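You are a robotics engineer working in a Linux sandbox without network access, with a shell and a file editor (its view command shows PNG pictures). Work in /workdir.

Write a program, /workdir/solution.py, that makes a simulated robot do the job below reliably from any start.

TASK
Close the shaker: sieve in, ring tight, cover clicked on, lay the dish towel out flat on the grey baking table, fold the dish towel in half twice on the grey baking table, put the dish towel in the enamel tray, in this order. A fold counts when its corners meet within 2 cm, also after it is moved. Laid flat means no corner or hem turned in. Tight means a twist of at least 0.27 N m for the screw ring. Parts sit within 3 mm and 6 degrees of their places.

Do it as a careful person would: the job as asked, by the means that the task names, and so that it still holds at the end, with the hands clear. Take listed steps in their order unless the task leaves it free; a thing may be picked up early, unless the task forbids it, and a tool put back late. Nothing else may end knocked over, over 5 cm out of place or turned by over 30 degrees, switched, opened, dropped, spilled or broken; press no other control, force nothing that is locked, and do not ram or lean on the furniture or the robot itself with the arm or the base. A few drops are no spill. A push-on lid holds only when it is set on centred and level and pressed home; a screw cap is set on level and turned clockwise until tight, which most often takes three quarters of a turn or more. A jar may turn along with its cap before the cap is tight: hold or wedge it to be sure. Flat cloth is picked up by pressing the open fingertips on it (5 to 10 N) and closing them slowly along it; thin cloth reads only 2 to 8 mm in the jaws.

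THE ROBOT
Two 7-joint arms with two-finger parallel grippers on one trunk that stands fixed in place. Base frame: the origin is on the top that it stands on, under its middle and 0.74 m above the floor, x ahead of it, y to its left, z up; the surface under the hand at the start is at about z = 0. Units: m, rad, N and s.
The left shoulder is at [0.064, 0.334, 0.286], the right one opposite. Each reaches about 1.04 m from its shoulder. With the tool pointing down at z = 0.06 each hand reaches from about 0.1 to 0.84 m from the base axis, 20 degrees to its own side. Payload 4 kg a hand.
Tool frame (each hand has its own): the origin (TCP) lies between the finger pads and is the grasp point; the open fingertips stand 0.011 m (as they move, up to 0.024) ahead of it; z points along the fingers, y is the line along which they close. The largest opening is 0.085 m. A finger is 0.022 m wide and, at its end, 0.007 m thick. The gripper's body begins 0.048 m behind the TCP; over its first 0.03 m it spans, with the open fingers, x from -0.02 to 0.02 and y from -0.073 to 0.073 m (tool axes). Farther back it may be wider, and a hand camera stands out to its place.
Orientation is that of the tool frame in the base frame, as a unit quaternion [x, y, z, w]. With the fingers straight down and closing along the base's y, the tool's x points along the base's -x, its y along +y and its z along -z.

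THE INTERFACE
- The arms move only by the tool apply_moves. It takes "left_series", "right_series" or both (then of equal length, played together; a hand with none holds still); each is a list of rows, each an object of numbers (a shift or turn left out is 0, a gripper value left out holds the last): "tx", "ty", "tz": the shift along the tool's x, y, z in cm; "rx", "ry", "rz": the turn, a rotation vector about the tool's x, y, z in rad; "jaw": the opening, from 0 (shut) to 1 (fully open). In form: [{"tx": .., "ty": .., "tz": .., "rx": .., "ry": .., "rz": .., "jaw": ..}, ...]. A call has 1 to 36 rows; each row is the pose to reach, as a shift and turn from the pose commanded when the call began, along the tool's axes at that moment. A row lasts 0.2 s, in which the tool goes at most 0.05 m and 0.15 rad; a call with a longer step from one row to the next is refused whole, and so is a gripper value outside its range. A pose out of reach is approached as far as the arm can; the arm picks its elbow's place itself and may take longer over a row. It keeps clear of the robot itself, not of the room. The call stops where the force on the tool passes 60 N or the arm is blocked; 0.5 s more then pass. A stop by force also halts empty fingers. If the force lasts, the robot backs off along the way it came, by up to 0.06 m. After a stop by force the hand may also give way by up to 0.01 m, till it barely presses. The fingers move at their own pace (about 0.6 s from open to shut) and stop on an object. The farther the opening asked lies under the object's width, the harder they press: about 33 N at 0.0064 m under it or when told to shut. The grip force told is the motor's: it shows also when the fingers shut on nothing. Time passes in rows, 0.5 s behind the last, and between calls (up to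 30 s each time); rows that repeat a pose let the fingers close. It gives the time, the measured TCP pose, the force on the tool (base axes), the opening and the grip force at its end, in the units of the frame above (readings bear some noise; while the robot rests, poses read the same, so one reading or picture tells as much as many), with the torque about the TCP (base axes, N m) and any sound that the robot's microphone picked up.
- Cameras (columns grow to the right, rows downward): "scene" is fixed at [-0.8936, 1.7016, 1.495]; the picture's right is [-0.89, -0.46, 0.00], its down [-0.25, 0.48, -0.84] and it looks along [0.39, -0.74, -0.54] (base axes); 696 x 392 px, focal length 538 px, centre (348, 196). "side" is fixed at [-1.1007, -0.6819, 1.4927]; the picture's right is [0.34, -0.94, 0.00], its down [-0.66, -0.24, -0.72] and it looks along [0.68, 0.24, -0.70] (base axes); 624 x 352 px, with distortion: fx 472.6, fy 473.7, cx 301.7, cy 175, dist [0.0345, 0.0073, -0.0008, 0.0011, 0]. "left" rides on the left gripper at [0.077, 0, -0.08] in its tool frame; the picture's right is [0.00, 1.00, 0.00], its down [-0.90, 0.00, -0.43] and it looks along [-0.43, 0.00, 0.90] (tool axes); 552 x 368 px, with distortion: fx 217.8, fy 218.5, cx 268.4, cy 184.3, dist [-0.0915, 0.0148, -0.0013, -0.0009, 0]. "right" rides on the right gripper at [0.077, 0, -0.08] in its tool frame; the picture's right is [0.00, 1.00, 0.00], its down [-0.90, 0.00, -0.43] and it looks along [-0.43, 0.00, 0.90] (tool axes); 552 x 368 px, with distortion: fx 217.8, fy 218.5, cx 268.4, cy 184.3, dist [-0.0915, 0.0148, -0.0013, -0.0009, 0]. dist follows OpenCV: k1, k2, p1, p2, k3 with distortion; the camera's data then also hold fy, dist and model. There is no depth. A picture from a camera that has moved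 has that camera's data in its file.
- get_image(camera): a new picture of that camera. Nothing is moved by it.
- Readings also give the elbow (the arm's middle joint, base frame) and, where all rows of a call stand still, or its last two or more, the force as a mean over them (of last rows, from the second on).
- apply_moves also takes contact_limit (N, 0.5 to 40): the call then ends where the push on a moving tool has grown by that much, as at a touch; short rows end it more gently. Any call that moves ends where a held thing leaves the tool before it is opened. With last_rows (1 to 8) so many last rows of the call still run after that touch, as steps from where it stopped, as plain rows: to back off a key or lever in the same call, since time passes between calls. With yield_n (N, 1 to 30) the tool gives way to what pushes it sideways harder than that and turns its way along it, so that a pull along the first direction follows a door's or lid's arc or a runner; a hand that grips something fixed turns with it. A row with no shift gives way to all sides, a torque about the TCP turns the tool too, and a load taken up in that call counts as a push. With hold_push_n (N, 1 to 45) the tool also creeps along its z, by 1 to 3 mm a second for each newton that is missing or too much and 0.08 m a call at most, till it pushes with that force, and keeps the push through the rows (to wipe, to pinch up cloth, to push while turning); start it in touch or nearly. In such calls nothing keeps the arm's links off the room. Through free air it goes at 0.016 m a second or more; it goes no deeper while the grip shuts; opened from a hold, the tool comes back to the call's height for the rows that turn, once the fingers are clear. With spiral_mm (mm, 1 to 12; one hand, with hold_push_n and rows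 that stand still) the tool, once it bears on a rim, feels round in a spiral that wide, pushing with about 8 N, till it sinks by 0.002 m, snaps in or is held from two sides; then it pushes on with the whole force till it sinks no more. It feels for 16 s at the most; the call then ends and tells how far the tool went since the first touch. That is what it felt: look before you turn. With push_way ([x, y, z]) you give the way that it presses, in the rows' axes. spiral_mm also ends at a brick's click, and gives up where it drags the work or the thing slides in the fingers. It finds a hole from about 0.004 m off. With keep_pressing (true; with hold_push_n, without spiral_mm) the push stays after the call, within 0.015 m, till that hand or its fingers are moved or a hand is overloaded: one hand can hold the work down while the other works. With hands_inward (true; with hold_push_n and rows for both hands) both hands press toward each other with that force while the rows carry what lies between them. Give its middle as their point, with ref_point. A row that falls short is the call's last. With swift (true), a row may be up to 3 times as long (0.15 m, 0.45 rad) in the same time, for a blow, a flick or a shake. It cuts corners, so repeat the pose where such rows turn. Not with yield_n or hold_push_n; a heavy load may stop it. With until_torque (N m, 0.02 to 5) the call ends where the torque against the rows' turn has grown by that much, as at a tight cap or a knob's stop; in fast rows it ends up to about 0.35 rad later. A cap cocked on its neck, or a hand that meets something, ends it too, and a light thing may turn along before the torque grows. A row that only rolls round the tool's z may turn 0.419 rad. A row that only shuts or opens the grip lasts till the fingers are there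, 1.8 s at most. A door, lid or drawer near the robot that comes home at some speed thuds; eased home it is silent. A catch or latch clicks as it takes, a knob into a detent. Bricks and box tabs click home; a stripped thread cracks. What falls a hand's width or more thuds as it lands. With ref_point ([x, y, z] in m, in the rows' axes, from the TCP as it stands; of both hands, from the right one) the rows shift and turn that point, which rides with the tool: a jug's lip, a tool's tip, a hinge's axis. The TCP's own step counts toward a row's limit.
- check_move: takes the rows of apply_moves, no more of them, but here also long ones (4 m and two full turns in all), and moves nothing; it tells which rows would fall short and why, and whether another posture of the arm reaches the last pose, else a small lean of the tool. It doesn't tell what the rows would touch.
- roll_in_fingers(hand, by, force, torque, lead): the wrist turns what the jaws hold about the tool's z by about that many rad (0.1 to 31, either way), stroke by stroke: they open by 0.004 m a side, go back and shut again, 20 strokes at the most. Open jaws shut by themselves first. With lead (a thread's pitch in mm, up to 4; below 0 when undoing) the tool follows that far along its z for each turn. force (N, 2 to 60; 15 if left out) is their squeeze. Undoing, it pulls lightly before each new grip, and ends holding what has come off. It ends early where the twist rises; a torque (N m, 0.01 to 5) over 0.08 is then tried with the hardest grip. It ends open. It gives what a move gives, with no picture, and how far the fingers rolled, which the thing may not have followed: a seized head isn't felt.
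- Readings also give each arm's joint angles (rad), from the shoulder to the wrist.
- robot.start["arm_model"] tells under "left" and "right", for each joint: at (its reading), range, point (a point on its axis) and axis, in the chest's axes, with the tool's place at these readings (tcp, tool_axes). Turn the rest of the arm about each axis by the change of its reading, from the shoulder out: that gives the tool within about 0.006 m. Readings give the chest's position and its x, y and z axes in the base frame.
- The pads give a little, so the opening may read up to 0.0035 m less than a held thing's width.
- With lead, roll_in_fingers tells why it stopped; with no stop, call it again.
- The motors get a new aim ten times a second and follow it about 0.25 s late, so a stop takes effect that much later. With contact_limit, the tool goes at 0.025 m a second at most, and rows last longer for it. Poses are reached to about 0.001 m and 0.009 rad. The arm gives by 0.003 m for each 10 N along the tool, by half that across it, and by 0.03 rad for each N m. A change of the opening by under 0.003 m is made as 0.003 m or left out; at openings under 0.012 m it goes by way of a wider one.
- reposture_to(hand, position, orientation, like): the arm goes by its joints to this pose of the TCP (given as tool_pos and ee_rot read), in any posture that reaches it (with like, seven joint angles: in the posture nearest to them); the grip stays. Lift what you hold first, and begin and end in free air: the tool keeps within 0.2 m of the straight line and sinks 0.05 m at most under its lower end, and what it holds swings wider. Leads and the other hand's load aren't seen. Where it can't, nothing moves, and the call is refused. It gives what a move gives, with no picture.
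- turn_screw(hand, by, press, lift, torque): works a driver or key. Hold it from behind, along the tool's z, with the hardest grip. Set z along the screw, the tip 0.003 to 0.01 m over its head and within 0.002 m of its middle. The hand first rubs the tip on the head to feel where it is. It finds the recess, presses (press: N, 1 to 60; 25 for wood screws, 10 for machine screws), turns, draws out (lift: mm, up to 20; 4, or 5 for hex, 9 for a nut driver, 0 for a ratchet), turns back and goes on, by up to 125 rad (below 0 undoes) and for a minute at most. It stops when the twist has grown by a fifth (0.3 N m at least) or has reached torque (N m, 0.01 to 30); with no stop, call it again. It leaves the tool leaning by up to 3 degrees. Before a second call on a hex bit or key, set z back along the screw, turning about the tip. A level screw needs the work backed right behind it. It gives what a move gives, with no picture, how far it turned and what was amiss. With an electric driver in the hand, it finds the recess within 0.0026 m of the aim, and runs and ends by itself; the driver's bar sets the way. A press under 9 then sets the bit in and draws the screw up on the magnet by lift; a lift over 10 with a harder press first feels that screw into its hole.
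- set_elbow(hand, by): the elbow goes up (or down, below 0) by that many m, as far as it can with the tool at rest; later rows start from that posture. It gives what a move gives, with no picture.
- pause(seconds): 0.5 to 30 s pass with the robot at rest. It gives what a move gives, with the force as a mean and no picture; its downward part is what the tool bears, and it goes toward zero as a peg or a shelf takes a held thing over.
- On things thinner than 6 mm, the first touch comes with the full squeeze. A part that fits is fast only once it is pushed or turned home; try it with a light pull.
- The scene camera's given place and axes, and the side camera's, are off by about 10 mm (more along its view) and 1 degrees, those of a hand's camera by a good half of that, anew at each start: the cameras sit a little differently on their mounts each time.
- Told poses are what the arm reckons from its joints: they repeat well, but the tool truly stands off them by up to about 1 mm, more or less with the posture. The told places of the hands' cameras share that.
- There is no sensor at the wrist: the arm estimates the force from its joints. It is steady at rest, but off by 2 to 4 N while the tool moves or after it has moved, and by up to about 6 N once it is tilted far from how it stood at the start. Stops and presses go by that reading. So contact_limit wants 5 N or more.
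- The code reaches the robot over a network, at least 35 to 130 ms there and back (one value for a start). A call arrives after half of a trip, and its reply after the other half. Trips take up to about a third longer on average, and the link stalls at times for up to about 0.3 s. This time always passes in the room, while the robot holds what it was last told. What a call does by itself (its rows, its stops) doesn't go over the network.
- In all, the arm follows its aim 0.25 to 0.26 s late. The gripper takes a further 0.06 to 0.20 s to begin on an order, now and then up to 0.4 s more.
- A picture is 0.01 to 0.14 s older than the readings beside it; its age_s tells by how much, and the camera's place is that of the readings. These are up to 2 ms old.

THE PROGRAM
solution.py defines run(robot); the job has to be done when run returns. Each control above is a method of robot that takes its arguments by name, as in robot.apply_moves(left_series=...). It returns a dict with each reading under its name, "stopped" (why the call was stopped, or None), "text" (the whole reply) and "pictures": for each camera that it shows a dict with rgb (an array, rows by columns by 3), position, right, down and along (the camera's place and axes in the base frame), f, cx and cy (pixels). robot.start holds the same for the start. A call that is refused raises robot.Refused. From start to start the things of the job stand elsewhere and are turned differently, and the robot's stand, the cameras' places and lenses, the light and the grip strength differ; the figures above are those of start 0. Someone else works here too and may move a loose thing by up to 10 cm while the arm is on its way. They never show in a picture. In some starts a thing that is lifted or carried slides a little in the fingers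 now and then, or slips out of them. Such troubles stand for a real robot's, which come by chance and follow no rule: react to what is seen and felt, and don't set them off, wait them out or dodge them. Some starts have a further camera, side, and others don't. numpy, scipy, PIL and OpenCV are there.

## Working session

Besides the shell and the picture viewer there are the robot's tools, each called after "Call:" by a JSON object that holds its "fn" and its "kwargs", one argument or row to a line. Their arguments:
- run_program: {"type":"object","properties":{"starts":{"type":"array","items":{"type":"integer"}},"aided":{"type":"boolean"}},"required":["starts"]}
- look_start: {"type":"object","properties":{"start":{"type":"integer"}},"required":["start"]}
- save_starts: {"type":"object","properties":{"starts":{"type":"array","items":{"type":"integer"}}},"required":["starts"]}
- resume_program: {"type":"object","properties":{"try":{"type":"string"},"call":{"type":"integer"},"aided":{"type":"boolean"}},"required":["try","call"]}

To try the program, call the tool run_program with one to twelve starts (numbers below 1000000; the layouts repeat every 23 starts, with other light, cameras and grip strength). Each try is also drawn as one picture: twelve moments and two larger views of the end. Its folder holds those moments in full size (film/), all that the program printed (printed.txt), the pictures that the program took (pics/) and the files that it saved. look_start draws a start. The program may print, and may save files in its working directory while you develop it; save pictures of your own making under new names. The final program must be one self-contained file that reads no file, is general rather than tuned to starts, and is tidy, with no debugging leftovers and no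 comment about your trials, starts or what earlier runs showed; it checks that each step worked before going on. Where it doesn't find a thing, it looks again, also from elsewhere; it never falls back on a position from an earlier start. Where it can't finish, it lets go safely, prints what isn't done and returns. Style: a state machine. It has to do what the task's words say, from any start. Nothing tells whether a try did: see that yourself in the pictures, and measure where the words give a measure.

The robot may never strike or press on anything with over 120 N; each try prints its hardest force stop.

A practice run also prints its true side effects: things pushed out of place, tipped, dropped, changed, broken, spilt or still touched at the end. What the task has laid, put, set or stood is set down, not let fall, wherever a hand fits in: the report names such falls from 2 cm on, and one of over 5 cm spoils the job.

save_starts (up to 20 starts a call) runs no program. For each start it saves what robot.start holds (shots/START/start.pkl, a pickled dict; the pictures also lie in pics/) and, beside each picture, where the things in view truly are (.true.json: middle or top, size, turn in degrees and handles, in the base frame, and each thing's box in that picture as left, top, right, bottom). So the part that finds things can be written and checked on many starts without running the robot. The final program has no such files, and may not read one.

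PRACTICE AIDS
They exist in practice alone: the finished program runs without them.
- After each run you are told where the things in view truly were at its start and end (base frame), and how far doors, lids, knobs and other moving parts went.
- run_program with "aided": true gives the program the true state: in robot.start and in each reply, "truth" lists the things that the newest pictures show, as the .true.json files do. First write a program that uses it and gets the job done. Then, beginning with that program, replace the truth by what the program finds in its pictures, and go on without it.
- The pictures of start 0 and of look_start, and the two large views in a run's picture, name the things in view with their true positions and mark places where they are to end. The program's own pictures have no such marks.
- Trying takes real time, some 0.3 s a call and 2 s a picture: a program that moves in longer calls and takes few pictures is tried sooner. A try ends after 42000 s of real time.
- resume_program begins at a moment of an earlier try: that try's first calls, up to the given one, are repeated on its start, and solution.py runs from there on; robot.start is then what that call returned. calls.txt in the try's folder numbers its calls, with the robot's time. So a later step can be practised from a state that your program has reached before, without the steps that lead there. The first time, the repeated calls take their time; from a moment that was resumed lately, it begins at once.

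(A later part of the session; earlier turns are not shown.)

```bash
cd /workdir; cat src/e_sight.py
```

```text
# ---------------------------------------------------------------- seeing the towel and the tray

LONG, SHORT = 0.49, 0.337       # the towel's sides
CHECK = 0.035                   # from one of its stripes to the next
Tip = collections.namedtuple('Tip', 'place out angle')
Corner = collections.namedtuple('Corner', 'tip height blunt lack')


def disc(radius):
    return cv2.getStructuringElement(cv2.MORPH_ELLIPSE, (2 * radius + 1,) * 2)


def skew(corners):
    """How far a four-sided shape leans: the shift of its second end, toward the robot, against the first."""
    sides = np.roll(corners, -1, axis=0) - corners
    return (sides[0] - sides[2]) @ unit(sides[1] - sides[3]) / 2


def dye(view):
    """How much of the towel's red each pixel shows; wood and enamel, which are yellow too, show none."""
    return view.redness - np.maximum(view.yellowness, 0) * 0.8


class Plan:
    """Views joined into a map of a level plane, with a pixel to the millimetre (rows along x, columns along y)."""

    def __init__(self, views, centre, reach, solids=(), height=0.002):
        self.origin = vec(centre[0] - reach[0], centre[1] - reach[1], height)
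        cells = np.moveaxis(np.mgrid[:int(2000 * reach[0]), :int(2000 * reach[1])], 0, -1)
        points = self.world(cells)
        self.dye, self.level, self.yellow, best = (np.zeros(cells.shape[:2], np.float32) for _ in range(4))
        for view in views:
            coarse = view.project(self.world(np.moveaxis(np.mgrid[1.5:len(cells):4, 1.5:cells.shape[1]:4], 0, -1)))
            pixels = cv2.resize(coarse.astype(np.float32), None, fx=4, fy=4)[:len(cells), :cells.shape[1]]
            pixels = np.pad(pixels, [(0, n - m) for n, m in zip(cells.shape, pixels.shape)], 'edge')
            sharpness = (sample(view.clear(solids, 4), pixels) > 0.99) * (view.place[2] - height) / norm(points - view.place) ** 3
            better = sharpness > best
            for target, image in ((self.dye, dye(view)), (self.level, view.level), (self.yellow, view.yellowness)):
                target[better] = sample(image, pixels)[better]
            best = np.maximum(best, sharpness)
        self.seen = best > 0

    def world(self, cells):
        return self.origin + np.concatenate([cells * 0.001, np.zeros(np.shape(cells)[:-1] + (1,))], axis=-1)

    def at(self, image, points):
        return sample(image.astype(np.float32), (points - self.origin)[..., 1::-1] * 1000)

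    def grain(self, points, way):
        """How well the checks round these points run along and across a direction, from -1 to 1."""
        smooth = cv2.GaussianBlur(self.dye, (0, 0), 1.5)
        slope = (cv2.Sobel(smooth, -1, 0, 1) + 1j * cv2.Sobel(smooth, -1, 1, 0)) * np.exp(-1j * heading(way))
        power = np.abs(slope) ** 2 * cv2.erode(self.seen.astype(np.uint8), disc(5))
        fit, misfit = (self.at(cv2.blur(power * wave(4 * np.angle(slope)), (36, 36)), points) for wave in (np.cos, np.sin))
        return fit / (np.hypot(fit, misfit) + 1e-3)

    def towel(self):
        """The cells that the towel covers: its checks, with the pale stripes between them closed."""
        dyed = self.dye > np.maximum(0.1, 0.45 * cv2.dilate(self.dye, disc(3)))
        dyed = cv2.morphologyEx(dyed.astype(np.uint8), cv2.MORPH_OPEN, np.ones((3, 3)))
        dyed &= cv2.dilate((self.dye > 0.45).astype(np.uint8), disc(16))
        patches = blobs(cv2.morphologyEx(dyed, cv2.MORPH_CLOSE, disc(9)), 6000)
        if not patches:
            raise Failed('the towel is not in view')
        return patches[0]


class Outline:
    """The edge of the towel on a plan, as points in order round it."""

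    def __init__(self, plan):
        self.plan, self.mask = plan, plan.towel()
        cells = max(cv2.findContours(self.mask.astype(np.uint8), cv2.RETR_EXTERNAL, cv2.CHAIN_APPROX_NONE)[0], key=len)
        self.area, cells = cv2.contourArea(cells) * 1e-6, cells[:, 0, ::-1]
        self.points = plan.world(cells) * [1, 1, 0]
        self.true = cv2.erode(plan.seen.astype(np.uint8), disc(4), borderValue=0)[tuple(cells.T)] > 0
        self.centre = plan.world(np.argwhere(self.mask).mean(axis=0)) * [1, 1, 0]

    def line(self, start, end):
        """The straight piece of edge near a stretch: a point on it, and its direction."""
        along = unit(end - start)
        offsets = self.points[self.true] - start
        near = (0 < offsets @ along) & (offsets @ along < norm(end - start)) & (np.abs(offsets @ np.cross(Z, along)) < 0.02)
        if near.sum() < 25:
            raise Failed("the towel's edge is not in view")
        dx, dy, x, y = cv2.fitLine((offsets[near, :2] * 1000).astype(np.float32), cv2.DIST_L1, 0, 0.01, 0.01).ravel()
        return start + vec(x, y, 0) / 1000, vec(dx, dy, 0) * np.sign(vec(dx, dy, 0) @ along)

    def corner(self, tip, first, second, stretch):
        """Where the edges that leave a tip in about these directions meet, as judged from a stretch of them."""
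        for _ in range(2):
            (p, first), (q, second) = (self.line(tip + way * stretch[0], tip + way * stretch[1]) for way in (first, second))
            if abs(first @ second) > 0.9:
                raise Failed('the towel has no corner there')
            tip = p + first * np.linalg.solve(np.c_[first[:2], -second[:2]], (q - p)[:2])[0]
        return tip

    def tips(self):
        """Where the outline comes to a point: the place, the way it points and its angle."""
        ring, found = gaussian_filter1d(self.points, 3, axis=0, mode='wrap'), []
        back, ahead = (unit(np.roll(ring, shift, axis=0) - ring) for shift in (26, -26))
        angles, out = np.arccos(np.clip((back * ahead).sum(axis=1), -1, 1)), -unit(back + ahead)
        convex = self.plan.at(self.mask, ring - out * 0.01) > self.plan.at(self.mask, ring + out * 0.01)
        angles[~convex | ~minimum_filter1d(self.true, 21, mode='wrap')] = PI
        for i in np.flatnonzero((angles == minimum_filter1d(angles, 51, mode='wrap')) & (angles < 2.5)):
            found.append(Tip(self.points[i], out[i], angles[i]))
        return found

    def long_hem(self, usable, shunned):
        """The two tips that are likeliest to be the ends of an uncovered long hem; None if there are none.

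        Tips near the shunned places are second choice.
        """
        found = []
        for first, second in itertools.combinations(filter(usable, self.tips()), 2):
            way, length = second.place - first.place, norm(second.place - first.place)
            if LONG - 0.075 < length < LONG + 0.025:
                line, inside = first.place + np.linspace(0.08, 0.92, 16)[:, None] * way, unit(np.cross(Z, way))
                inside *= np.sign(inside @ (self.centre - first.place))
                straight = self.plan.grain(line + inside * 0.028, way).mean()
                bare = 1 - self.plan.at(self.mask, line - inside * 0.02).mean()
                blunt = sum(max(0, tip.angle - 1.75) for tip in (first, second))
                score = straight + 0.5 * bare - blunt - 6 * abs(length - LONG)
                dislike = 0.3 * sum(norm(tip.place - place) < 0.08 for tip in (first, second) for place in shunned)
                say('hem', first.place, second.place, 'len %.3f straight %.2f bare %.2f blunt %.2f -> %.2f - %.1f' % (length, straight, bare, blunt, score, dislike))  # DEV
                if score > 0.25:
                    found.append((score - dislike, [first, second]))
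        return max(found, key=lambda hem: hem[0])[1] if found else None

    def corners(self, stretch):
        """The corners of a four-sided towel, anticlockwise, beginning with a long side that runs toward +y or +x."""
        centre, size, angle = cv2.minAreaRect((self.points[:, :2] * 1000).astype(np.float32))
        along = turned(Z * (math.radians(angle) + PI / 2 * (size[1] > size[0])))[:, 0]
        along *= np.sign(along @ (0.5, 1, 0))
        across = np.cross(Z, along)
        return np.array([self.corner((vec(*centre, 0) + along * a * max(size) / 2 + across * b * min(size) / 2) / 1000,
                                     -along * a, -across * b, stretch) for a, b in ((-1, -1), (1, -1), (1, 1), (-1, 1))])

    def bluntness(self, corners):
        return np.array([norm(self.points - corner).min() for corner in corners])

    def rectangle(self, long, short, slack, stretch=(0.022, 0.11)):
        """The corners, if the towel is a straight-sided rectangle of this size within the slack; else None."""
        try:
            corners = self.corners(stretch)
        except Failed:
            return None
        sides = np.roll(corners, -1, axis=0) - corners
        points = self.points[self.true & (norm(self.points[:, None] - corners).min(axis=1) > 0.05)]
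        bulge = np.abs(np.einsum('psk,sk->ps', points[:, None] - corners, unit(np.cross(Z, sides)))).min(axis=1).max()
        say('RECT', mm(corners[:, :2]), 'sides', mm(norm(sides)), 'bulge', mm(bulge), 'skew', mm(skew(corners)), 'blunt', mm(self.bluntness(corners)))  # DEV
        return corners if max(*np.abs(norm(sides) - (long, short) * 2), bulge, abs(skew(corners)) / 2) < slack else None

    def stripe_phase(self, start, end):
        """Where the stripes lie against the edge between two corners, as a complex number."""
        along, depths, phase = unit(end - start), np.arange(-0.02, 0.1, 0.0005), 0
        edge = start + np.arange(0.04, norm(end - start) - 0.04, 0.001)[:, None] * along
        dyed = self.plan.at(self.plan.dye, edge[:, None] + depths[:, None] * np.cross(Z, along))
        for first in range(0, len(edge) - 70, 35):
            profile = dyed[first:first + 70].mean(axis=0)
            depth = depths - depths[np.argmax(profile > 0.2 * profile[depths > 0.03].mean())]
            phase += (profile * (np.abs(depth - 0.006 - CHECK) < CHECK)) @ np.exp(2j * PI * depth / CHECK)
        return phase

    def pale_hems(self, corners):
        """Whether the flat towel ends in a pale stripe along its far and along its left side; opposite hems differ."""
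        phases = np.array([self.stripe_phase(*side) for side in zip(corners, np.roll(corners, -1, axis=0))])
        return (phases[[0, 1]] * phases[[2, 3]].conj()).imag > 0


def cloth_near(view, corner, out, solids):
    """The cloth that a close view shows round a corner: how far each point lies ahead of it along `out`, and aside."""
    ahead, aside = np.mgrid[-0.06:0.03:0.0005, -0.06:0.06:0.0005]
    pixels = view.project(corner + Z * 0.001 + ahead[..., None] * out + aside[..., None] * np.cross(Z, out))
    seen = sample(view.clear(solids), pixels) > 0.99
    near = cv2.dilate((sample(dye(view), pixels) > 0.4).astype(np.uint8), disc(24)) > 0
    warmth = sample(view.redness + view.yellowness, pixels)
    if (seen & ~near).any():
        warmth -= np.median(warmth[seen & ~near])
    cloth = (warmth > np.maximum(0.1, 0.4 * cv2.dilate(warmth, disc(3)))) & near & seen
    cloth = cv2.morphologyEx(cloth.astype(np.uint8), cv2.MORPH_OPEN, disc(2))
    for patch in blobs(cv2.morphologyEx(cloth, cv2.MORPH_CLOSE, disc(10))):
        return ahead[patch], aside[patch]
    raise Failed("the towel's corner is not in view")


def apex(ahead, aside):
    """Where the right angle lies that just takes in the cloth at a corner: how far ahead, and aside."""
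    end = ahead > ahead.max() - 0.016
    first, second = (ahead + aside)[end].max(), (ahead - aside)[end].max()
    return vec(first + second, first - second) / 2


def outer_corners(view, corner, out, solids):
    """The corners of a stack that stick out farthest toward either side."""
    ahead, aside = cloth_near(view, corner, out, solids)
    picks = [np.argmax(ahead + slant * aside - (ahead < ahead.max() - 0.03)) for slant in (-0.42, 0.42)]
    return [corner + ahead[i] * out + aside[i] * np.cross(Z, out) for i in picks]


def top_corner(view, corner, ways, pale):
    """The corner of a stack's top layer, by its checks. The ways lead inward from its long hem and from its short one."""
    depths, bands = np.arange(0.002, 0.002 + 2 * CHECK, 0.0005), np.arange(0.006, 0.054, 0.001)
    dyed = dye(view)
    for _ in range(3):
        shifts = []
        for way, other, stripe in zip(ways, ways[::-1], np.where(pale, 0.003, (0.024, 0.03))):
            checks = sample(dyed, view.project(corner + depths[:, None, None] * way + bands[:, None] * other))
            phases = -(np.hanning(len(depths)) * np.exp(2j * PI * (depths - stripe) / CHECK)) @ checks
            near, far = phases.reshape(2, -1).sum(axis=1)
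            shifts.append((np.angle(near) + 0.75 * np.angle(near * far.conj())) * CHECK / (2 * PI))
        corner = corner + shifts @ ways
    return corner


class Tray:
    """The enamel tray, found as a rectangle of its size that is creamier than the table."""

    HALF, RIM = vec(0.155, 0.125), 0.028

    def __init__(self, views):
        plan, cell = Plan(views, (0.2, -0.62), (0.264, 0.3), height=self.RIM), 3
        cream = np.clip((cv2.blur(plan.yellow, (5, 5)) - np.percentile(plan.yellow[plan.seen], 40)) / 0.025 - 1, -1, 1)
        votes = (cream * (plan.seen & ~cv2.dilate((plan.dye > 0.15).astype(np.uint8), disc(12)).astype(bool)))[::cell, ::cell]
        grid, fits = np.moveaxis(np.mgrid[-80:81, -80:81], 0, -1) * cell * 0.001, []
        for yaw in np.radians(np.arange(-90, 90, 2)):
            beyond = (np.abs(grid @ turned(Z * yaw)[:2, :2]) - self.HALF).max(axis=-1)
            band = (np.clip(-beyond / 0.002, -1, 1) * (np.abs(beyond) < 0.03)).astype(np.float32)
            score = cv2.filter2D(votes, -1, band, borderType=cv2.BORDER_CONSTANT) / np.abs(band).sum()
            fits.append((score.max(), yaw, np.array(np.unravel_index(score.argmax(), score.shape))))
        score, yaw, place = max(fits, key=lambda fit: fit[0])
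        self.centre, self.axes = plan.world(place * cell) * [1, 1, 0], turned(Z * yaw)
        say('TRAY', self.centre, round(math.degrees(yaw)), float(score))  # DEV
        if score < 0.45:
            raise Failed('the tray is not in view')

    def beyond(self, points):
        """How far points lie outside the rim (below 0: inside)."""
        return (np.abs((points - self.centre) @ self.axes)[..., :2] - self.HALF).max(axis=-1)


def red_patch(view, solids=()):
    """Where the towel lies as one view shows it, as points of the table; None if it does not show."""
    red = cv2.morphologyEx(((dye(view) > 0.45) * view.clear(solids)).astype(np.uint8), cv2.MORPH_OPEN, np.ones((2, 2)))
    for patch in blobs(cv2.morphologyEx(red, cv2.MORPH_CLOSE, disc(6)), 300)[:2]:
        points = view.on_plane(pixels_of(patch), 0.02) * [1, 1, 0]
        x, y, _ = np.median(points, axis=0)
        if -0.07 < x < WALL_X and WALL_Y < y < 0.47:
            return points
    return None
```

```bash
cd /workdir; cat src/a_base.py; ls dev; 
```

```text
"""Close a shaker, then lay out, fold and put away a dish towel, with two arms and their hand cameras."""
import collections
import contextlib
import itertools
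import math
import os, pickle, time  # DEV

import cv2
import numpy as np
from scipy.interpolate import CubicHermiteSpline
from scipy.ndimage import gaussian_filter1d, minimum_filter1d
from scipy.optimize import least_squares
from scipy.spatial.transform import Rotation as Rot

PI = math.pi
X, Y, Z = np.eye(3)
HANDS = ('left', 'right')
SIDE = {'left': 1, 'right': -1}
OTHER = {'left': 'right', 'right': 'left'}
SHOULDER = {h: np.array([0.06, 0.33 * SIDE[h], 0.286]) for h in HANDS}
OPEN = 0.085                    # widest opening of the jaws
LOOK_DOWN = 0.44                # pitch of a hand whose camera looks straight down
WALL_X, WALL_Y = 0.73, -0.925
CUPBOARD_X, CUPBOARD_Z = 0.405, 0.745
_log = []  # DEV
def say(*a):  # DEV
    if not _log: _log.append(open('log.txt', 'a', buffering=1))  # DEV
    print(*[np.round(x * 1.0, 4).tolist() if isinstance(x, (np.ndarray, float)) else x for x in a], file=_log[0])  # DEV


class Failed(Exception):
    """A step did not work out; the state machine decides what follows."""


class Parted(Failed):
    """A move ended because something that the fingers touched has left them."""


# ---------------------------------------------------------------- geometry

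def vec(*values):
    return np.array(values, float)


def norm(v):
    return np.linalg.norm(v, axis=-1)


def unit(v):
    return np.asarray(v, float) / np.maximum(norm(v), 1e-12)[..., None]


def turned(rotvec):
    return Rot.from_rotvec(rotvec).as_matrix()


def at_height(p, z):
    return vec(p[0], p[1], z)


def heading(v):
    return math.atan2(v[1], v[0])


def wrapped(angle, period=2 * PI):
    return (angle + period / 2) % period - period / 2


def down(yaw, pitch=0.0):
    """Fingers down. At yaw pi the camera is on the +x side; pitch leans the fingers toward the camera."""
    return turned(Z * yaw) @ np.diag([-1.0, 1.0, -1.0]) @ turned(Y * pitch)


def inward(hand, pitch, swing=0.0):
    """Fingers leaning toward the other arm with the camera beneath; swing points them toward +x."""
    return down(PI + SIDE[hand] * (PI / 2 + swing), -pitch)


def tip_ahead(width):
    """How far the fingertips stand ahead of the TCP at an opening."""
    return 0.011 + 0.013 * (1 - (width / OPEN) ** 2)


def to(position=None, axes=None, width=None):
    """One hand's part of a key pose; what is left out stays as it is."""
    return None if position is None else np.array(position, float), axes, width


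def hand_spheres(position, axes, width):
    """Centres and radii of spheres that stand for the fingers, the gripper, its camera and the wrist."""
    tip, half = tip_ahead(width), width / 2
    finger = [(half + 0.0035, tip - 0.003, 0.003), (half + 0.005, tip - 0.016, 0.005),
              (half + 0.009, tip - 0.034, 0.008), (0.6 * half + 0.036, -0.06, 0.013)]
    balls = [(x * max(0.004, 0.011 - r), y * s, z, r) for y, z, r in finger for x in (-1, 1) for s in (-1, 1)]
    balls += [(0, 0, -0.075, 0.03), (0, 0, -0.11, 0.042), (0, 0, -0.2, 0.05), (0, 0, -0.31, 0.055),
              (0.077, 0, -0.085, 0.025), (0.06, 0, -0.17, 0.04)]
    balls = np.array(balls)
    return position + balls[:, :3] @ axes.T, balls[:, 3]


def room_clearance(position, axes, posts):
    """Distance of a hand's body from the table, the walls, the cupboard and posts (each a top's middle and a radius)."""
    centres, radii = hand_spheres(position, axes, 0.04)
    x, y, z = centres[-10:].T
    rooms = [np.hypot(np.maximum(CUPBOARD_X - x, 0), np.maximum(CUPBOARD_Z - z, 0)), WALL_X - x, y - WALL_Y, z]
    rooms += [np.hypot(np.maximum(np.hypot(x - top[0], y - top[1]) - radius, 0), np.maximum(z - top[2], 0)) for top, radius in posts]
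    return (np.min(rooms, axis=0) - radii[-10:]).min()


# ---------------------------------------------------------------- motion

class Chain:
    """Kinematics of one arm, used to choose plain elbow-up postures."""

    def __init__(self, start, hand):
        model, chest = start['arm_model'][hand], np.array(start['chest position'])
        self.at, self.range = np.array(model['at']), np.array(model['range'])
        self.points, self.axes = np.array(model['point']) + chest, unit(model['axis'])
        self.tcp = np.array(model['tcp']) + chest
        self.tool = Rot.from_matrix(np.array(model['tool_axes']).T).as_matrix()

    def forward(self, joints):
        axes, shift = np.eye(3), np.zeros(3)
        for point, step in zip(self.points, turned(self.axes * (joints - self.at)[:, None])):
            shift, axes = shift + axes @ (point - step @ point), axes @ step
        return axes @ self.tcp + shift, axes @ self.tool

    def posture(self, position, axes):
        def misfit(joints):
            p, r = self.forward(joints)
            return np.r_[(p - position) * 10, Rot.from_matrix(r.T @ axes).as_rotvec() * 3,
                         joints * [0, 0.002, 0.02, 0, 0.004, 0, 0.002]]

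        low, high = self.range[:, 0] + 0.05, self.range[:, 1] - 0.05
        low[5] = 0.05
        base = heading(position - self.points[0]) * self.axes[0][2]
        seeds = [np.clip([base, 0.5, 0, 1.6, 0, 1.0, roll], low + 0.01, high - 0.01) for roll in (0, 2, -2)]
        return min((least_squares(misfit, q, bounds=(low, high)) for q in seeds), key=lambda fit: fit.cost).x


class Arms:
    """Moves both hands through key poses given in the base frame, and keeps the newest readings."""

    def __init__(self, robot):
        self.robot, self.reading = robot, robot.start
        self.posts = []         # what stands in the way and is no longer to be touched
        self.snapped = False    # whether the microphone has picked up a snap
        self.calls, self.truth = 0, robot.start.get('truth')  # DEV
        if 'arm_model' not in robot.start: robot.start['arm_model'] = pickle.load(open('/workdir/shots/0/start.pkl', 'rb'))['arm_model']; robot.start.setdefault('chest position', [0, 0, 0.2858])  # DEV
        self.chain = {h: Chain(robot.start, h) for h in HANDS}

    def place(self, hand):
        return np.array(self.reading[hand + '_tool_pos'])

    def axes(self, hand):
        return Rot.from_quat(self.reading[hand + '_ee_rot']).as_matrix()

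    def width(self, hand):
        return self.reading[hand + '_gripper_width']

    def force(self, hand):
        return np.array(self.reading[hand + '_force'])

    def call(self, control, **arguments):
        t0 = time.time(); self.calls += 1  # DEV
        try:
            reply = getattr(self.robot, control)(**arguments)
        except self.robot.Refused as refusal:
            say(self.calls, control, 'REFUSED', refusal)  # DEV
            raise Failed(f'{control} was refused: {refusal}') from None
        self.snapped |= any(line.startswith('heard:') and ('snap' in line or 'click' in line) for line in reply['text'].split('\n'))
        if 'left_tool_pos' in reply:
            self.reading = reply
            say(self.calls, control[:5], 't=%.1f(%d)' % (reply['time'], time.time() - t0), *['%s %s F%s w%.4f g%d' % (h[0], np.round(self.place(h), 4).tolist(), reply[h + '_force'], self.width(h), reply[h + '_gripper_force']) for h in HANDS if h + '_series' in arguments or arguments.get('hand') == h])  # DEV
            [say('    |', l[:200]) for l in reply['text'].split('\n') if not l.startswith(('time:', 'left_', 'right_', 'chest', 'left joints', 'right joints', 'stops so'))]  # DEV
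        if control == 'check_move' and 'short' in reply['text']: say(self.calls, 'check', reply['text'][:150])  # DEV
        if reply.get('truth'): self.truth = reply['truth']  # DEV
        return reply

    def series(self, hand, poses):
        """Rows for apply_moves that lead through these poses."""
        origin, frame = self.place(hand), self.axes(hand)
        rows = []
        for position, axes, width in poses:
            change = np.r_[frame.T @ (position - origin) * 100, Rot.from_matrix(frame.T @ axes).as_rotvec()]
            rows.append(dict(zip(('tx', 'ty', 'tz', 'rx', 'ry', 'rz'), change.tolist())))
            if width is not None:
                rows[-1]['jaw'] = float(np.clip(width / OPEN, 0, 1))
        return rows

    def path(self, keys, step, soft):
        """One pose per row and hand. Corners are rounded over `soft` rows, else the ends are eased."""
        hands = [h for h in HANDS if any(h in key for key in keys)]
        now = {h: (self.place(h), self.axes(h)) for h in hands}
        poses = {h: [] for h in hands}
        for index, key in enumerate(keys):
            legs, count = {}, key.get('rows', 1)
            for h in hands:
                (p, r), (q, s, width) = now[h], key.get(h, to())
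                now[h] = q, s = p if q is None else q, r if s is None else s
                legs[h] = p, r, q - p, Rot.from_matrix(r.T @ s).as_rotvec(), width
                count = max(count, math.ceil(max(norm(q - p) / step, norm(legs[h][3]) / 0.135)))
            shares = [1.0] * count
            if not soft and count >= 3 and index == len(keys) - 1:
                shares[-1:] = [0.7, 0.3]
            if not soft and count >= 3 and index == 0:
                shares[:1] = [0.3, 0.7]
            for u in np.cumsum(shares) / sum(shares):
                for h, (p, r, shift, turn, width) in legs.items():
                    poses[h].append((p + shift * u, r @ turned(turn * u), width))
        for h in hands if soft else ():
            padded = [(self.place(h), self.axes(h), None)] * (soft - 1) + poses[h] + poses[h][-1:] * (soft - 1)
            windows = [padded[i:i + soft] for i in range(len(padded) - soft + 1)]
            poses[h] = [(np.mean([p for p, _, _ in w], axis=0),
                         Rot.from_matrix([r for _, r, _ in w]).mean().as_matrix(), w[0][2]) for w in windows]
        return poses

    def go(self, *keys, step=0.046, soft=0, **options):
        """Move through key poses, each a dict of hand: to(...), with 'rows' for its least duration."""
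        poses = self.path(keys, step, soft)
        for h, rows in poses.items():
            least = min(0.008, room_clearance(self.place(h), self.axes(h), self.posts) - 0.002)
            if min(room_clearance(p, r, self.posts) for p, r, _ in rows) < least:
                raise Failed(f'the {h} hand would come too near something')
        count = len(next(iter(poses.values())))
        size = math.ceil(count / math.ceil(count / 36))
        for first in range(0, count, size):
            rows = {h + '_series': self.series(h, poses[h][first:first + size]) for h in poses}
            reply = self.call('apply_moves', **rows, **options)
            if 'out of reach' in reply['text']:
                raise Failed('a pose was out of reach')
            if reply['stopped'] and 'as was asked' not in reply['text']:
                raise (Parted if 'left the tool' in reply['text'] else Failed)(reply['stopped'])
            if reply['stopped']:
                break
        return reply

    def move(self, hand, *keys, **options):
        return self.go(*[{hand: key} for key in keys], **options)

    def grip(self, hand, width, rows=2):
        return self.go({hand: to(width=width), 'rows': rows})

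    def leave(self, *keys, **options):
        """Move with fingers that are not meant to keep what they touch."""
        for _ in range(3):
            with contextlib.suppress(Parted):
                return self.go(*keys, **options)
        return self.go(*keys, **options)

    def settle(self, hand, position, axes):
        """Take out what is left of the arm's following error."""
        if norm((self.place(hand) - position)[:2]) > 0.0005:
            self.go({hand: to(position, axes), 'rows': 2})

    def feel(self, hand, shift, limit=6):
        """Move slowly until the hand or its load touches something; tells whether it did."""
        return bool(self.move(hand, to(self.place(hand) + shift), step=0.004, contact_limit=limit)['stopped'])

    def reaches(self, hand, *keys):
        poses = self.path([{hand: key} for key in keys], 1.0, 0)[hand]
        if min(room_clearance(p, r, self.posts) for p, r, _ in poses) < 0.008:
            return False
        poses = poses[::-1][::math.ceil(len(poses) / 12)][::-1] if len(poses) > 36 else poses
        return 'fall short' not in self.call('check_move', **{hand + '_series': self.series(hand, poses)})['text']

    def reposture(self, hand, position, axes):
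        position = np.array(position, float)
        self.call('reposture_to', hand=hand, position=position.tolist(),
                  orientation=Rot.from_matrix(axes).as_quat().tolist(),
                  like=self.chain[hand].posture(position, axes).tolist())

    def travel(self, hand, position, axes, width=None):
        """Go through free air: straight if the arm can, else by its joints."""
        if self.reaches(hand, to(position, axes, width)):
            self.move(hand, to(position, axes, width))
        else:
            self.reposture(hand, position, axes)
            if width is not None:
                self.grip(hand, width)

build.py
cfeat.py
cfeat2.py
cset.py
cshow.py
diff.py
dry.py
dry2.py
dry3.py
e_sight_air.py
f_towel_air.py
f_towel_v1.py
face.py
ff.py
first.py
flatcorn.py
fold_head.py
fold_tail.py
g.sh
gather.py
geo.py
hooks.py
l.sh
last.sh
layers.py
lib0.py
lib1.py
lib2.py
lint.py
load.py
mont.py
n
off.py
r.sh
second.py
seq.py
shear.py
spreads.py
stack.py
state_200.pkl
state_201.pkl
state_202.pkl
state_203.pkl
state_204.pkl
state_205.pkl
state_206.pkl
state_207.pkl
state_208.pkl
state_209.pkl
state_210.pkl
state_211.pkl
state_3.pkl
state_6.pkl
sum.sh
sumrule.py
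sv.py
t.py
t1.py
t_const.py
t_parts.py
t_parts2.py
t_plan.py
t_tips.py
top.py
tow.py
x.sh
```

```bash
cd /workdir; cat dev/hooks.py | head -80; for s in 201 203 204 205 207; do echo "=== $s"; grep -v " pic " runs/140_start$s/log.txt | grep -B7 -A1 "FAILED first fold" | cut -c1-260 | head -24; done
```

```text
def keep(arms, camera, picture, cam=None, tag=''):
    name='p%03d%s'%(arms.calls,camera[0])
    d=dict(picture); d['last']={k:v for k,v in arms.reading.items() if k not in('pictures','arm_model')}; d['truth']=arms.truth; d['cam']=camera
    if cam: d['mount']=cam.mount.copy(); d['grey']=cam.grey
    pickle.dump(d,open(name+'.pkl','wb'))
    cv2.imwrite(name+tag+'.png',picture['rgb'][:,:,::-1])
    if not tag: say(arms.calls,'pic',name)
def thing(arms,name):
    if not isinstance(name,str): name={'can':'shaker can','sieve':'sieve top','ring':'screw ring','cover':'dust cover'}[name.name]
    t=next((t for t in arms.truth or [] if t['name']==name),None)
    return t and {k:v for k,v in t.items() if k in('centre','tilt','own_corners','lies_open','yaw')}
    
def corners(arms):
    return np.array(thing(arms,'dish towel')['own_corners'])
def gaps(arms,tag):
    t=thing(arms,'dish towel')
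    if not t: return say('GAPS',tag,'unseen')
    c=np.array(t['own_corners']); D=lambda i,j:int(1000*norm(c[i]-c[j]))
    say('GAPS',tag,' '.join('(%d %d %d)'%tuple(np.round(p*1000)) for p in c),'01:%d 32:%d 03:%d 12:%d 02:%d 13:%d'%(D(0,1),D(3,2),D(0,3),D(1,2),D(0,2),D(1,3)),t.get('lies_open'))
def snap(eyes,tag,hands=HANDS):
    for h in hands:
        p=eyes.arms.call('get_image',camera=h)['pictures'][h]; keep(eyes.arms,h,p,eyes.cameras.get(h),tag)
    gaps(eyes.arms,tag)
def lowest(arms):
    t=thing(arms,'dish towel')
    if not t: return 'unseen'
    c=np.array(t['own_corners']); return 'true', int(c[:,2].argmin()), c[c[:,2].argmin()].tolist()
def draw(arms,o):
    p=o.plan; im=cv2.applyColorMap(np.clip((p.dye+0.2)*200,0,255).astype(np.uint8),cv2.COLORMAP_TURBO)
    for q,tr in zip(((o.points-p.origin)*1000).astype(int),o.true): im[q[0],q[1]]=255*tr
    t=thing(arms,'dish towel')
    for i,c in enumerate(t['own_corners'] if t else []):
        q=((np.array(c)-p.origin)*1000).astype(int); cv2.circle(im,(int(q[1]),int(q[0])),2,(255,0,255),-1)
    for tip in o.tips():
        q=((tip.place-p.origin)*1000).astype(int); r=(q+tip.out*30).astype(int); cv2.line(im,(int(q[1]),int(q[0])),(int(r[1]),int(r[0])),(255,255,255) if tip.angle<1.9 else (0,0,0),2)
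    cv2.imwrite('p%03dmap.png'%arms.calls,im[::-1,::-1]); gaps(arms,'survey')
def start_no(): return int(os.getcwd().split('start')[-1]) if 'start' in os.getcwd() else 0
def setup(robot):
    job=Job(robot); arms,eyes,sh=job.arms,job.eyes,job.shaker; f='/workdir/dev/state_%d.pkl'%start_no()
    if not os.path.exists(f):
        sh.prepare()
        pickle.dump(({h:(c.mount,c.grey) for h,c in eyes.cameras.items()},sh.can,[RING.solid(*sh.loose[RING])] if RING in sh.loose else []),open(f,'wb'))
    cams,can,red=pickle.load(open(f,'rb'))
    job.spreading,job.folding=[k(arms,eyes,Board(vec(0.135,0.16,0,0.1,0.125)),red) for k in (Spreading,Folding)]
    for h in HANDS: eyes.cameras[h].mount,eyes.cameras[h].grey=cams[h]
    arms.posts.append((vec(0.195,0.125,0.114),0.0305))
    return job
def peek(eyes,hand='left'):
    eyes.arms.call('get_image',camera=hand); return corners(eyes.arms)
def mm(v): return np.round(np.array(v)*1000).astype(int).tolist()
def restore(robot,run):
    import glob
    job=Job(robot); arms,eyes=job.arms,job.eyes
    for h in HANDS:
        d=pickle.load(open(sorted(glob.glob('/workdir/runs/%s/p*%s.pkl'%(run,h[0])))[-1],'rb'))
        eyes.cameras[h].mount,eyes.cameras[h].grey=d['mount'],d['grey']
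    job.spreading,job.folding=[k(arms,eyes,Board(vec(0.135,0.16,0,0.1,0.125)),[RING.solid(vec(0.196,0.125,0.087),Z)]) for k in (Spreading,Folding)]
    arms.posts.append((vec(0.195,0.125,0.114),0.0305))
    return job
def nearest_corner(arms,corner,out):
    t=thing(arms,'dish towel')
    if not t: return None
    c=np.array(t['own_corners']); i=int(norm(c-corner).argmin()); return 'c%d'%i, 'd', mm((corner-c[i])@out), 'z', mm(c[i,2])
=== 201
166 apply t=272.3(1) l [0.4905, 0.1804, 0.2807] F[-0.6, 0.2, 0.9] w0.0847 g0 r [0.4901, -0.1802, 0.2802] F[0.2, 1.3, 1.1] w0.0851 g0
GAPS survey (663 -225 1) (643 255 1) (302 247 1) (322 -234 5) 01:480 32:481 03:341 12:341 02:594 13:584 0.98
RECT [[660, -225], [639, 259], [306, 244], [319, -240]] sides [485, 333, 484, 341] bulge 5 skew -4 blunt [5, 4, 2, 6]
STATE inspect corners call 168 t 272.3
STATE first fold call 168 t 272.3
169 apply t=276.6(2) l [0.3832, -0.1397, 0.1247] F[-1.1, 0.7, -0.4] w0.0407 g0 r [0.583, -0.2131, 0.1181] F[2.2, 0.5, 1.3] w0.0414 g0
    | left hand out of reach, approached as far as the arm can: row 12 (row 12: the arm would meet the other arm; short by 0.026 m and 0.087 rad)
FAILED first fold a pose was out of reach
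170 apply t=277.4(0) l [0.3831, -0.1398, 0.1248] F[-1.1, 0.6, -0.4] w0.0407 g0 r [0.583, -0.2131, 0.1181] F[2.5, 0.4, 1.3] w0.0414 g0
--
216 apply t=332.3(1) l [0.4892, 0.1803, 0.2798] F[0.5, 0.1, 0.0] w0.0847 g0 r [0.4898, -0.1805, 0.2803] F[1.6, 1.9, 1.0] w0.0851 g0
GAPS survey (667 -224 1) (642 255 1) (302 247 1) (328 -236 5) 01:479 32:483 03:339 12:340 02:595 13:582 0.98
RECT [[663, -225], [641, 263], [304, 243], [326, -240]] sides [488, 338, 484, 337] bulge 7 skew -3 blunt [4, 9, 1, 5]
STATE inspect corners call 218 t 332.3
STATE first fold call 218 t 332.3
219 apply t=336.3(2) l [0.3981, -0.1143, 0.1386] F[0.7, -0.1, -1.3] w0.0411 g0 r [0.5746, -0.2091, 0.1319] F[1.0, 0.6, -1.1] w0.0407 g0
    | left hand out of reach, approached as far as the arm can: row 11 (row 11: the arm would meet the other arm; short by 0.023 m and 0.07 rad)
FAILED first fold a pose was out of reach
220 apply t=337.1(0) l [0.398, -0.1135, 0.1386] F[0.8, -0.1, -1.2] w0.0411 g0 r [0.5746, -0.2088, 0.1319] F[1.2, 0.5, -1.1] w0.0407 g0
--
276 apply t=414.0(3) l [0.4902, 0.1802, 0.2803] F[0.2, -0.7, -0.5] w0.0847 g0 r [0.4905, -0.1799, 0.281] F[0.8, 1.0, -0.4] w0.0851 g0
GAPS survey (686 -207 1) (635 271 3) (294 244 1) (349 -236 5) 01:480 32:483 03:338 12:342 02:597 13:582 0.98
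RECT [[684, -208], [632, 276], [296, 242], [349, -240]] sides [486, 337, 486, 336] bulge 6 skew 5 blunt [6, 6, 3, 5]
STATE inspect corners call 278 t 414.0
=== 203
130 apply t=222.5(1) l [0.4902, 0.1798, 0.2797] F[1.9, 1.2, -1.1] w0.0853 g0 r [0.49, -0.1801, 0.2802] F[-0.2, 1.2, -0.2] w0.0853 g0
GAPS survey (332 -255 9) (318 238 1) (650 246 1) (673 -232 3) 01:493 32:478 03:341 12:332 02:593 13:589 0.98
RECT [[671, -235], [650, 245], [316, 230], [335, -254]] sides [481, 334, 485, 337] bulge 6 skew -5 blunt [4, 3, 4, 3]
STATE inspect corners call 132 t 222.5
STATE first fold call 132 t 222.5
133 apply t=225.8(2) l [0.3937, -0.1283, 0.1403] F[0.8, 1.1, 0.1] w0.0418 g0 r [0.5738, -0.2149, 0.1323] F[-1.9, -1.4, -1.2] w0.0407 g0
    | left hand out of reach, approached as far as the arm can: row 11 (row 11: the arm would meet the other arm; short by 0.022 m and 0.07 rad)
FAILED first fold a pose was out of reach
134 apply t=226.5(0) l [0.3937, -0.1283, 0.1405] F[0.9, 0.7, -0.7] w0.0418 g0 r [0.5737, -0.2146, 0.1325] F[-1.8, -1.4, -1.2] w0.0407 g0
--
180 apply t=278.4(1) l [0.4907, 0.1801, 0.28] F[1.0, 1.3, -0.5] w0.0853 g0 r [0.4902, -0.1799, 0.28] F[0.5, 1.3, -1.5] w0.0853 g0
GAPS survey (340 -252 9) (317 241 1) (647 249 15) (682 -224 3) 01:493 32:474 03:343 12:330 02:587 13:591 0.98
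RECT [[679, -227], [648, 253], [315, 233], [342, -252]] sides [481, 334, 486, 338] bulge 5 skew -3 blunt [4, 6, 5, 6]
STATE inspect corners call 182 t 278.4
STATE first fold call 182 t 278.4
183 apply t=283.6(3) l [0.4003, -0.1235, 0.1409] F[1.1, 2.8, 0.4] w0.0407 g0 r [0.5744, -0.2082, 0.1323] F[-2.4, 0.8, 2.4] w0.0407 g0
    | left hand out of reach, approached as far as the arm can: row 11 (row 11: the arm would meet the other arm; short by 0.025 m and 0.07 rad)
FAILED first fold a pose was out of reach
184 apply t=284.4(0) l [0.4003, -0.1236, 0.141] F[1.0, 2.9, 0.4] w0.0407 g0 r [0.5743, -0.2081, 0.1321] F[-2.3, 0.8, 2.4] w0.0407 g0
--
247 apply t=365.1(3) l [0.4897, 0.1795, 0.2811] F[0.5, 0.2, -0.2] w0.0850 g0 r [0.491, -0.1803, 0.2806] F[-3.0, -1.8, 0.9] w0.0853 g0
GAPS survey (322 -252 1) (288 243 1) (621 263 1) (663 -220 3) 01:496 32:484 03:342 12:333 02:595 13:595 1.0
RECT [[660, -224], [625, 261], [286, 238], [325, -249]] sides [486, 340, 489, 336] bulge 6 skew 3 blunt [4, 5, 6, 6]
STATE inspect corners call 249 t 365.1
=== 204
145 apply t=238.2(1) l [0.4902, 0.1796, 0.2809] F[0.6, 1.1, 1.5] w0.0851 g0 r [0.4896, -0.1799, 0.2794] F[-0.1, 1.5, 1.4] w0.0851 g0
GAPS survey (318 -273 3) (319 215 1) (653 223 1) (657 -261 17) 01:488 32:484 03:339 12:334 02:598 13:584 0.98
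RECT [[660, -264], [651, 223], [315, 219], [323, -267]] sides [487, 336, 487, 337] bulge 5 skew 3 blunt [2, 3, 11, 2]
STATE inspect corners call 147 t 238.2
STATE first fold call 147 t 238.2
148 apply t=243.0(3) l [0.3794, -0.1845, 0.1179] F[-0.3, 1.2, -1.1] w0.0483 g0 r [0.584, -0.2419, 0.1169] F[2.0, 1.8, 0.2] w0.0483 g0
    | left hand out of reach, approached as far as the arm can: row 12 (row 12: the arm would meet the other arm; short by 0.008 m and 0.017 rad)
FAILED first fold a pose was out of reach
149 apply t=244.7(1) l [0.3786, -0.1849, 0.1177] F[0.2, 1.2, -0.5] w0.0403 g0 r [0.584, -0.2419, 0.1169] F[1.8, 1.8, 0.3] w0.0403 g0
=== 205
366 apply t=578.4(1) l [0.4897, 0.1793, 0.28] F[-2.2, -1.1, 0.5] w0.0851 g0 r [0.49, -0.1798, 0.28] F[-2.3, 1.3, 0.0] w0.0851 g0
GAPS survey (650 -219 1) (607 266 1) (281 248 13) (312 -239 1) 01:486 32:488 03:338 12:326 02:595 13:584 0.98
RECT [[647, -217], [609, 271], [276, 246], [310, -243]] sides [490, 334, 490, 338] bulge 12 skew 0 blunt [4, 8, 1, 6]
STATE inspect corners call 368 t 578.4
STATE first fold call 368 t 578.4
369 apply t=581.6(2) l [0.3758, -0.1387, 0.1279] F[0.3, 0.8, 0.4] w0.0416 g0 r [0.5833, -0.2048, 0.1175] F[-1.8, 1.9, 0.2] w0.0409 g0
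    | left hand out of reach, approached as far as the arm can: row 12 (row 12: the arm would meet the other arm; short by 0.034 m and 0.105 rad)
FAILED first fold a pose was out of reach
370 apply t=582.4(0) l [0.3762, -0.1385, 0.1283] F[0.4, 0.8, 0.7] w0.0416 g0 r [0.5832, -0.2048, 0.1172] F[-1.6, 1.7, -0.4] w0.0409 g0
=== 207
169 apply t=266.9(8) l [0.3446, -0.223, 0.0255] F[1.1, -2.8, 9.1] w0.0023 g5 r [0.6305, -0.2079, 0.0267] F[-1.6, -3.0, 7.5] w0.0026 g10
GAPS shut (332 -224 15) (308 237 1) (648 243 4) (656 -209 1) 01:461 32:452 03:324 12:340 02:563 13:565 0.95
172 apply t=268.2(4) l [0.3429, -0.2162, 0.0362] F[0.4, -0.5, 0.1] w0.0023 g5 r [0.6297, -0.2036, 0.0357] F[-0.9, -0.7, 0.2] w0.0026 g10
GAPS lifted (327 -217 28) (308 237 1) (648 243 4) (654 -205 9) 01:455 32:448 03:327 12:340 02:561 13:561 0.94
175 apply t=270.2(8) l [0.3449, -0.2595, 0.0394] F[0.6, 0.2, 0.6] w0.0023 g5 r [0.6315, -0.2468, 0.0376] F[-0.9, 0.6, 1.7] w0.0026 g11
176 apply t=273.6(15) l [0.3404, -0.1289, 0.1653] F[1.0, -0.5, -0.2] w0.0023 g5 r [0.6258, -0.0953, 0.1755] F[0.0, -1.0, 1.1] w0.0026 g10
    | left hand out of reach, approached as far as the arm can: row 7 (row 7: the arm would meet the other arm; short by 0.029 m and 0.0 rad)
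FAILED first fold a pose was out of reach
177 apply t=274.4(3) l [0.3404, -0.1293, 0.165] F[1.0, -0.5, 0.0] w0.0023 g5 r [0.6259, -0.0951, 0.1758] F[-0.1, -1.0, 1.3] w0.0026 g10
```

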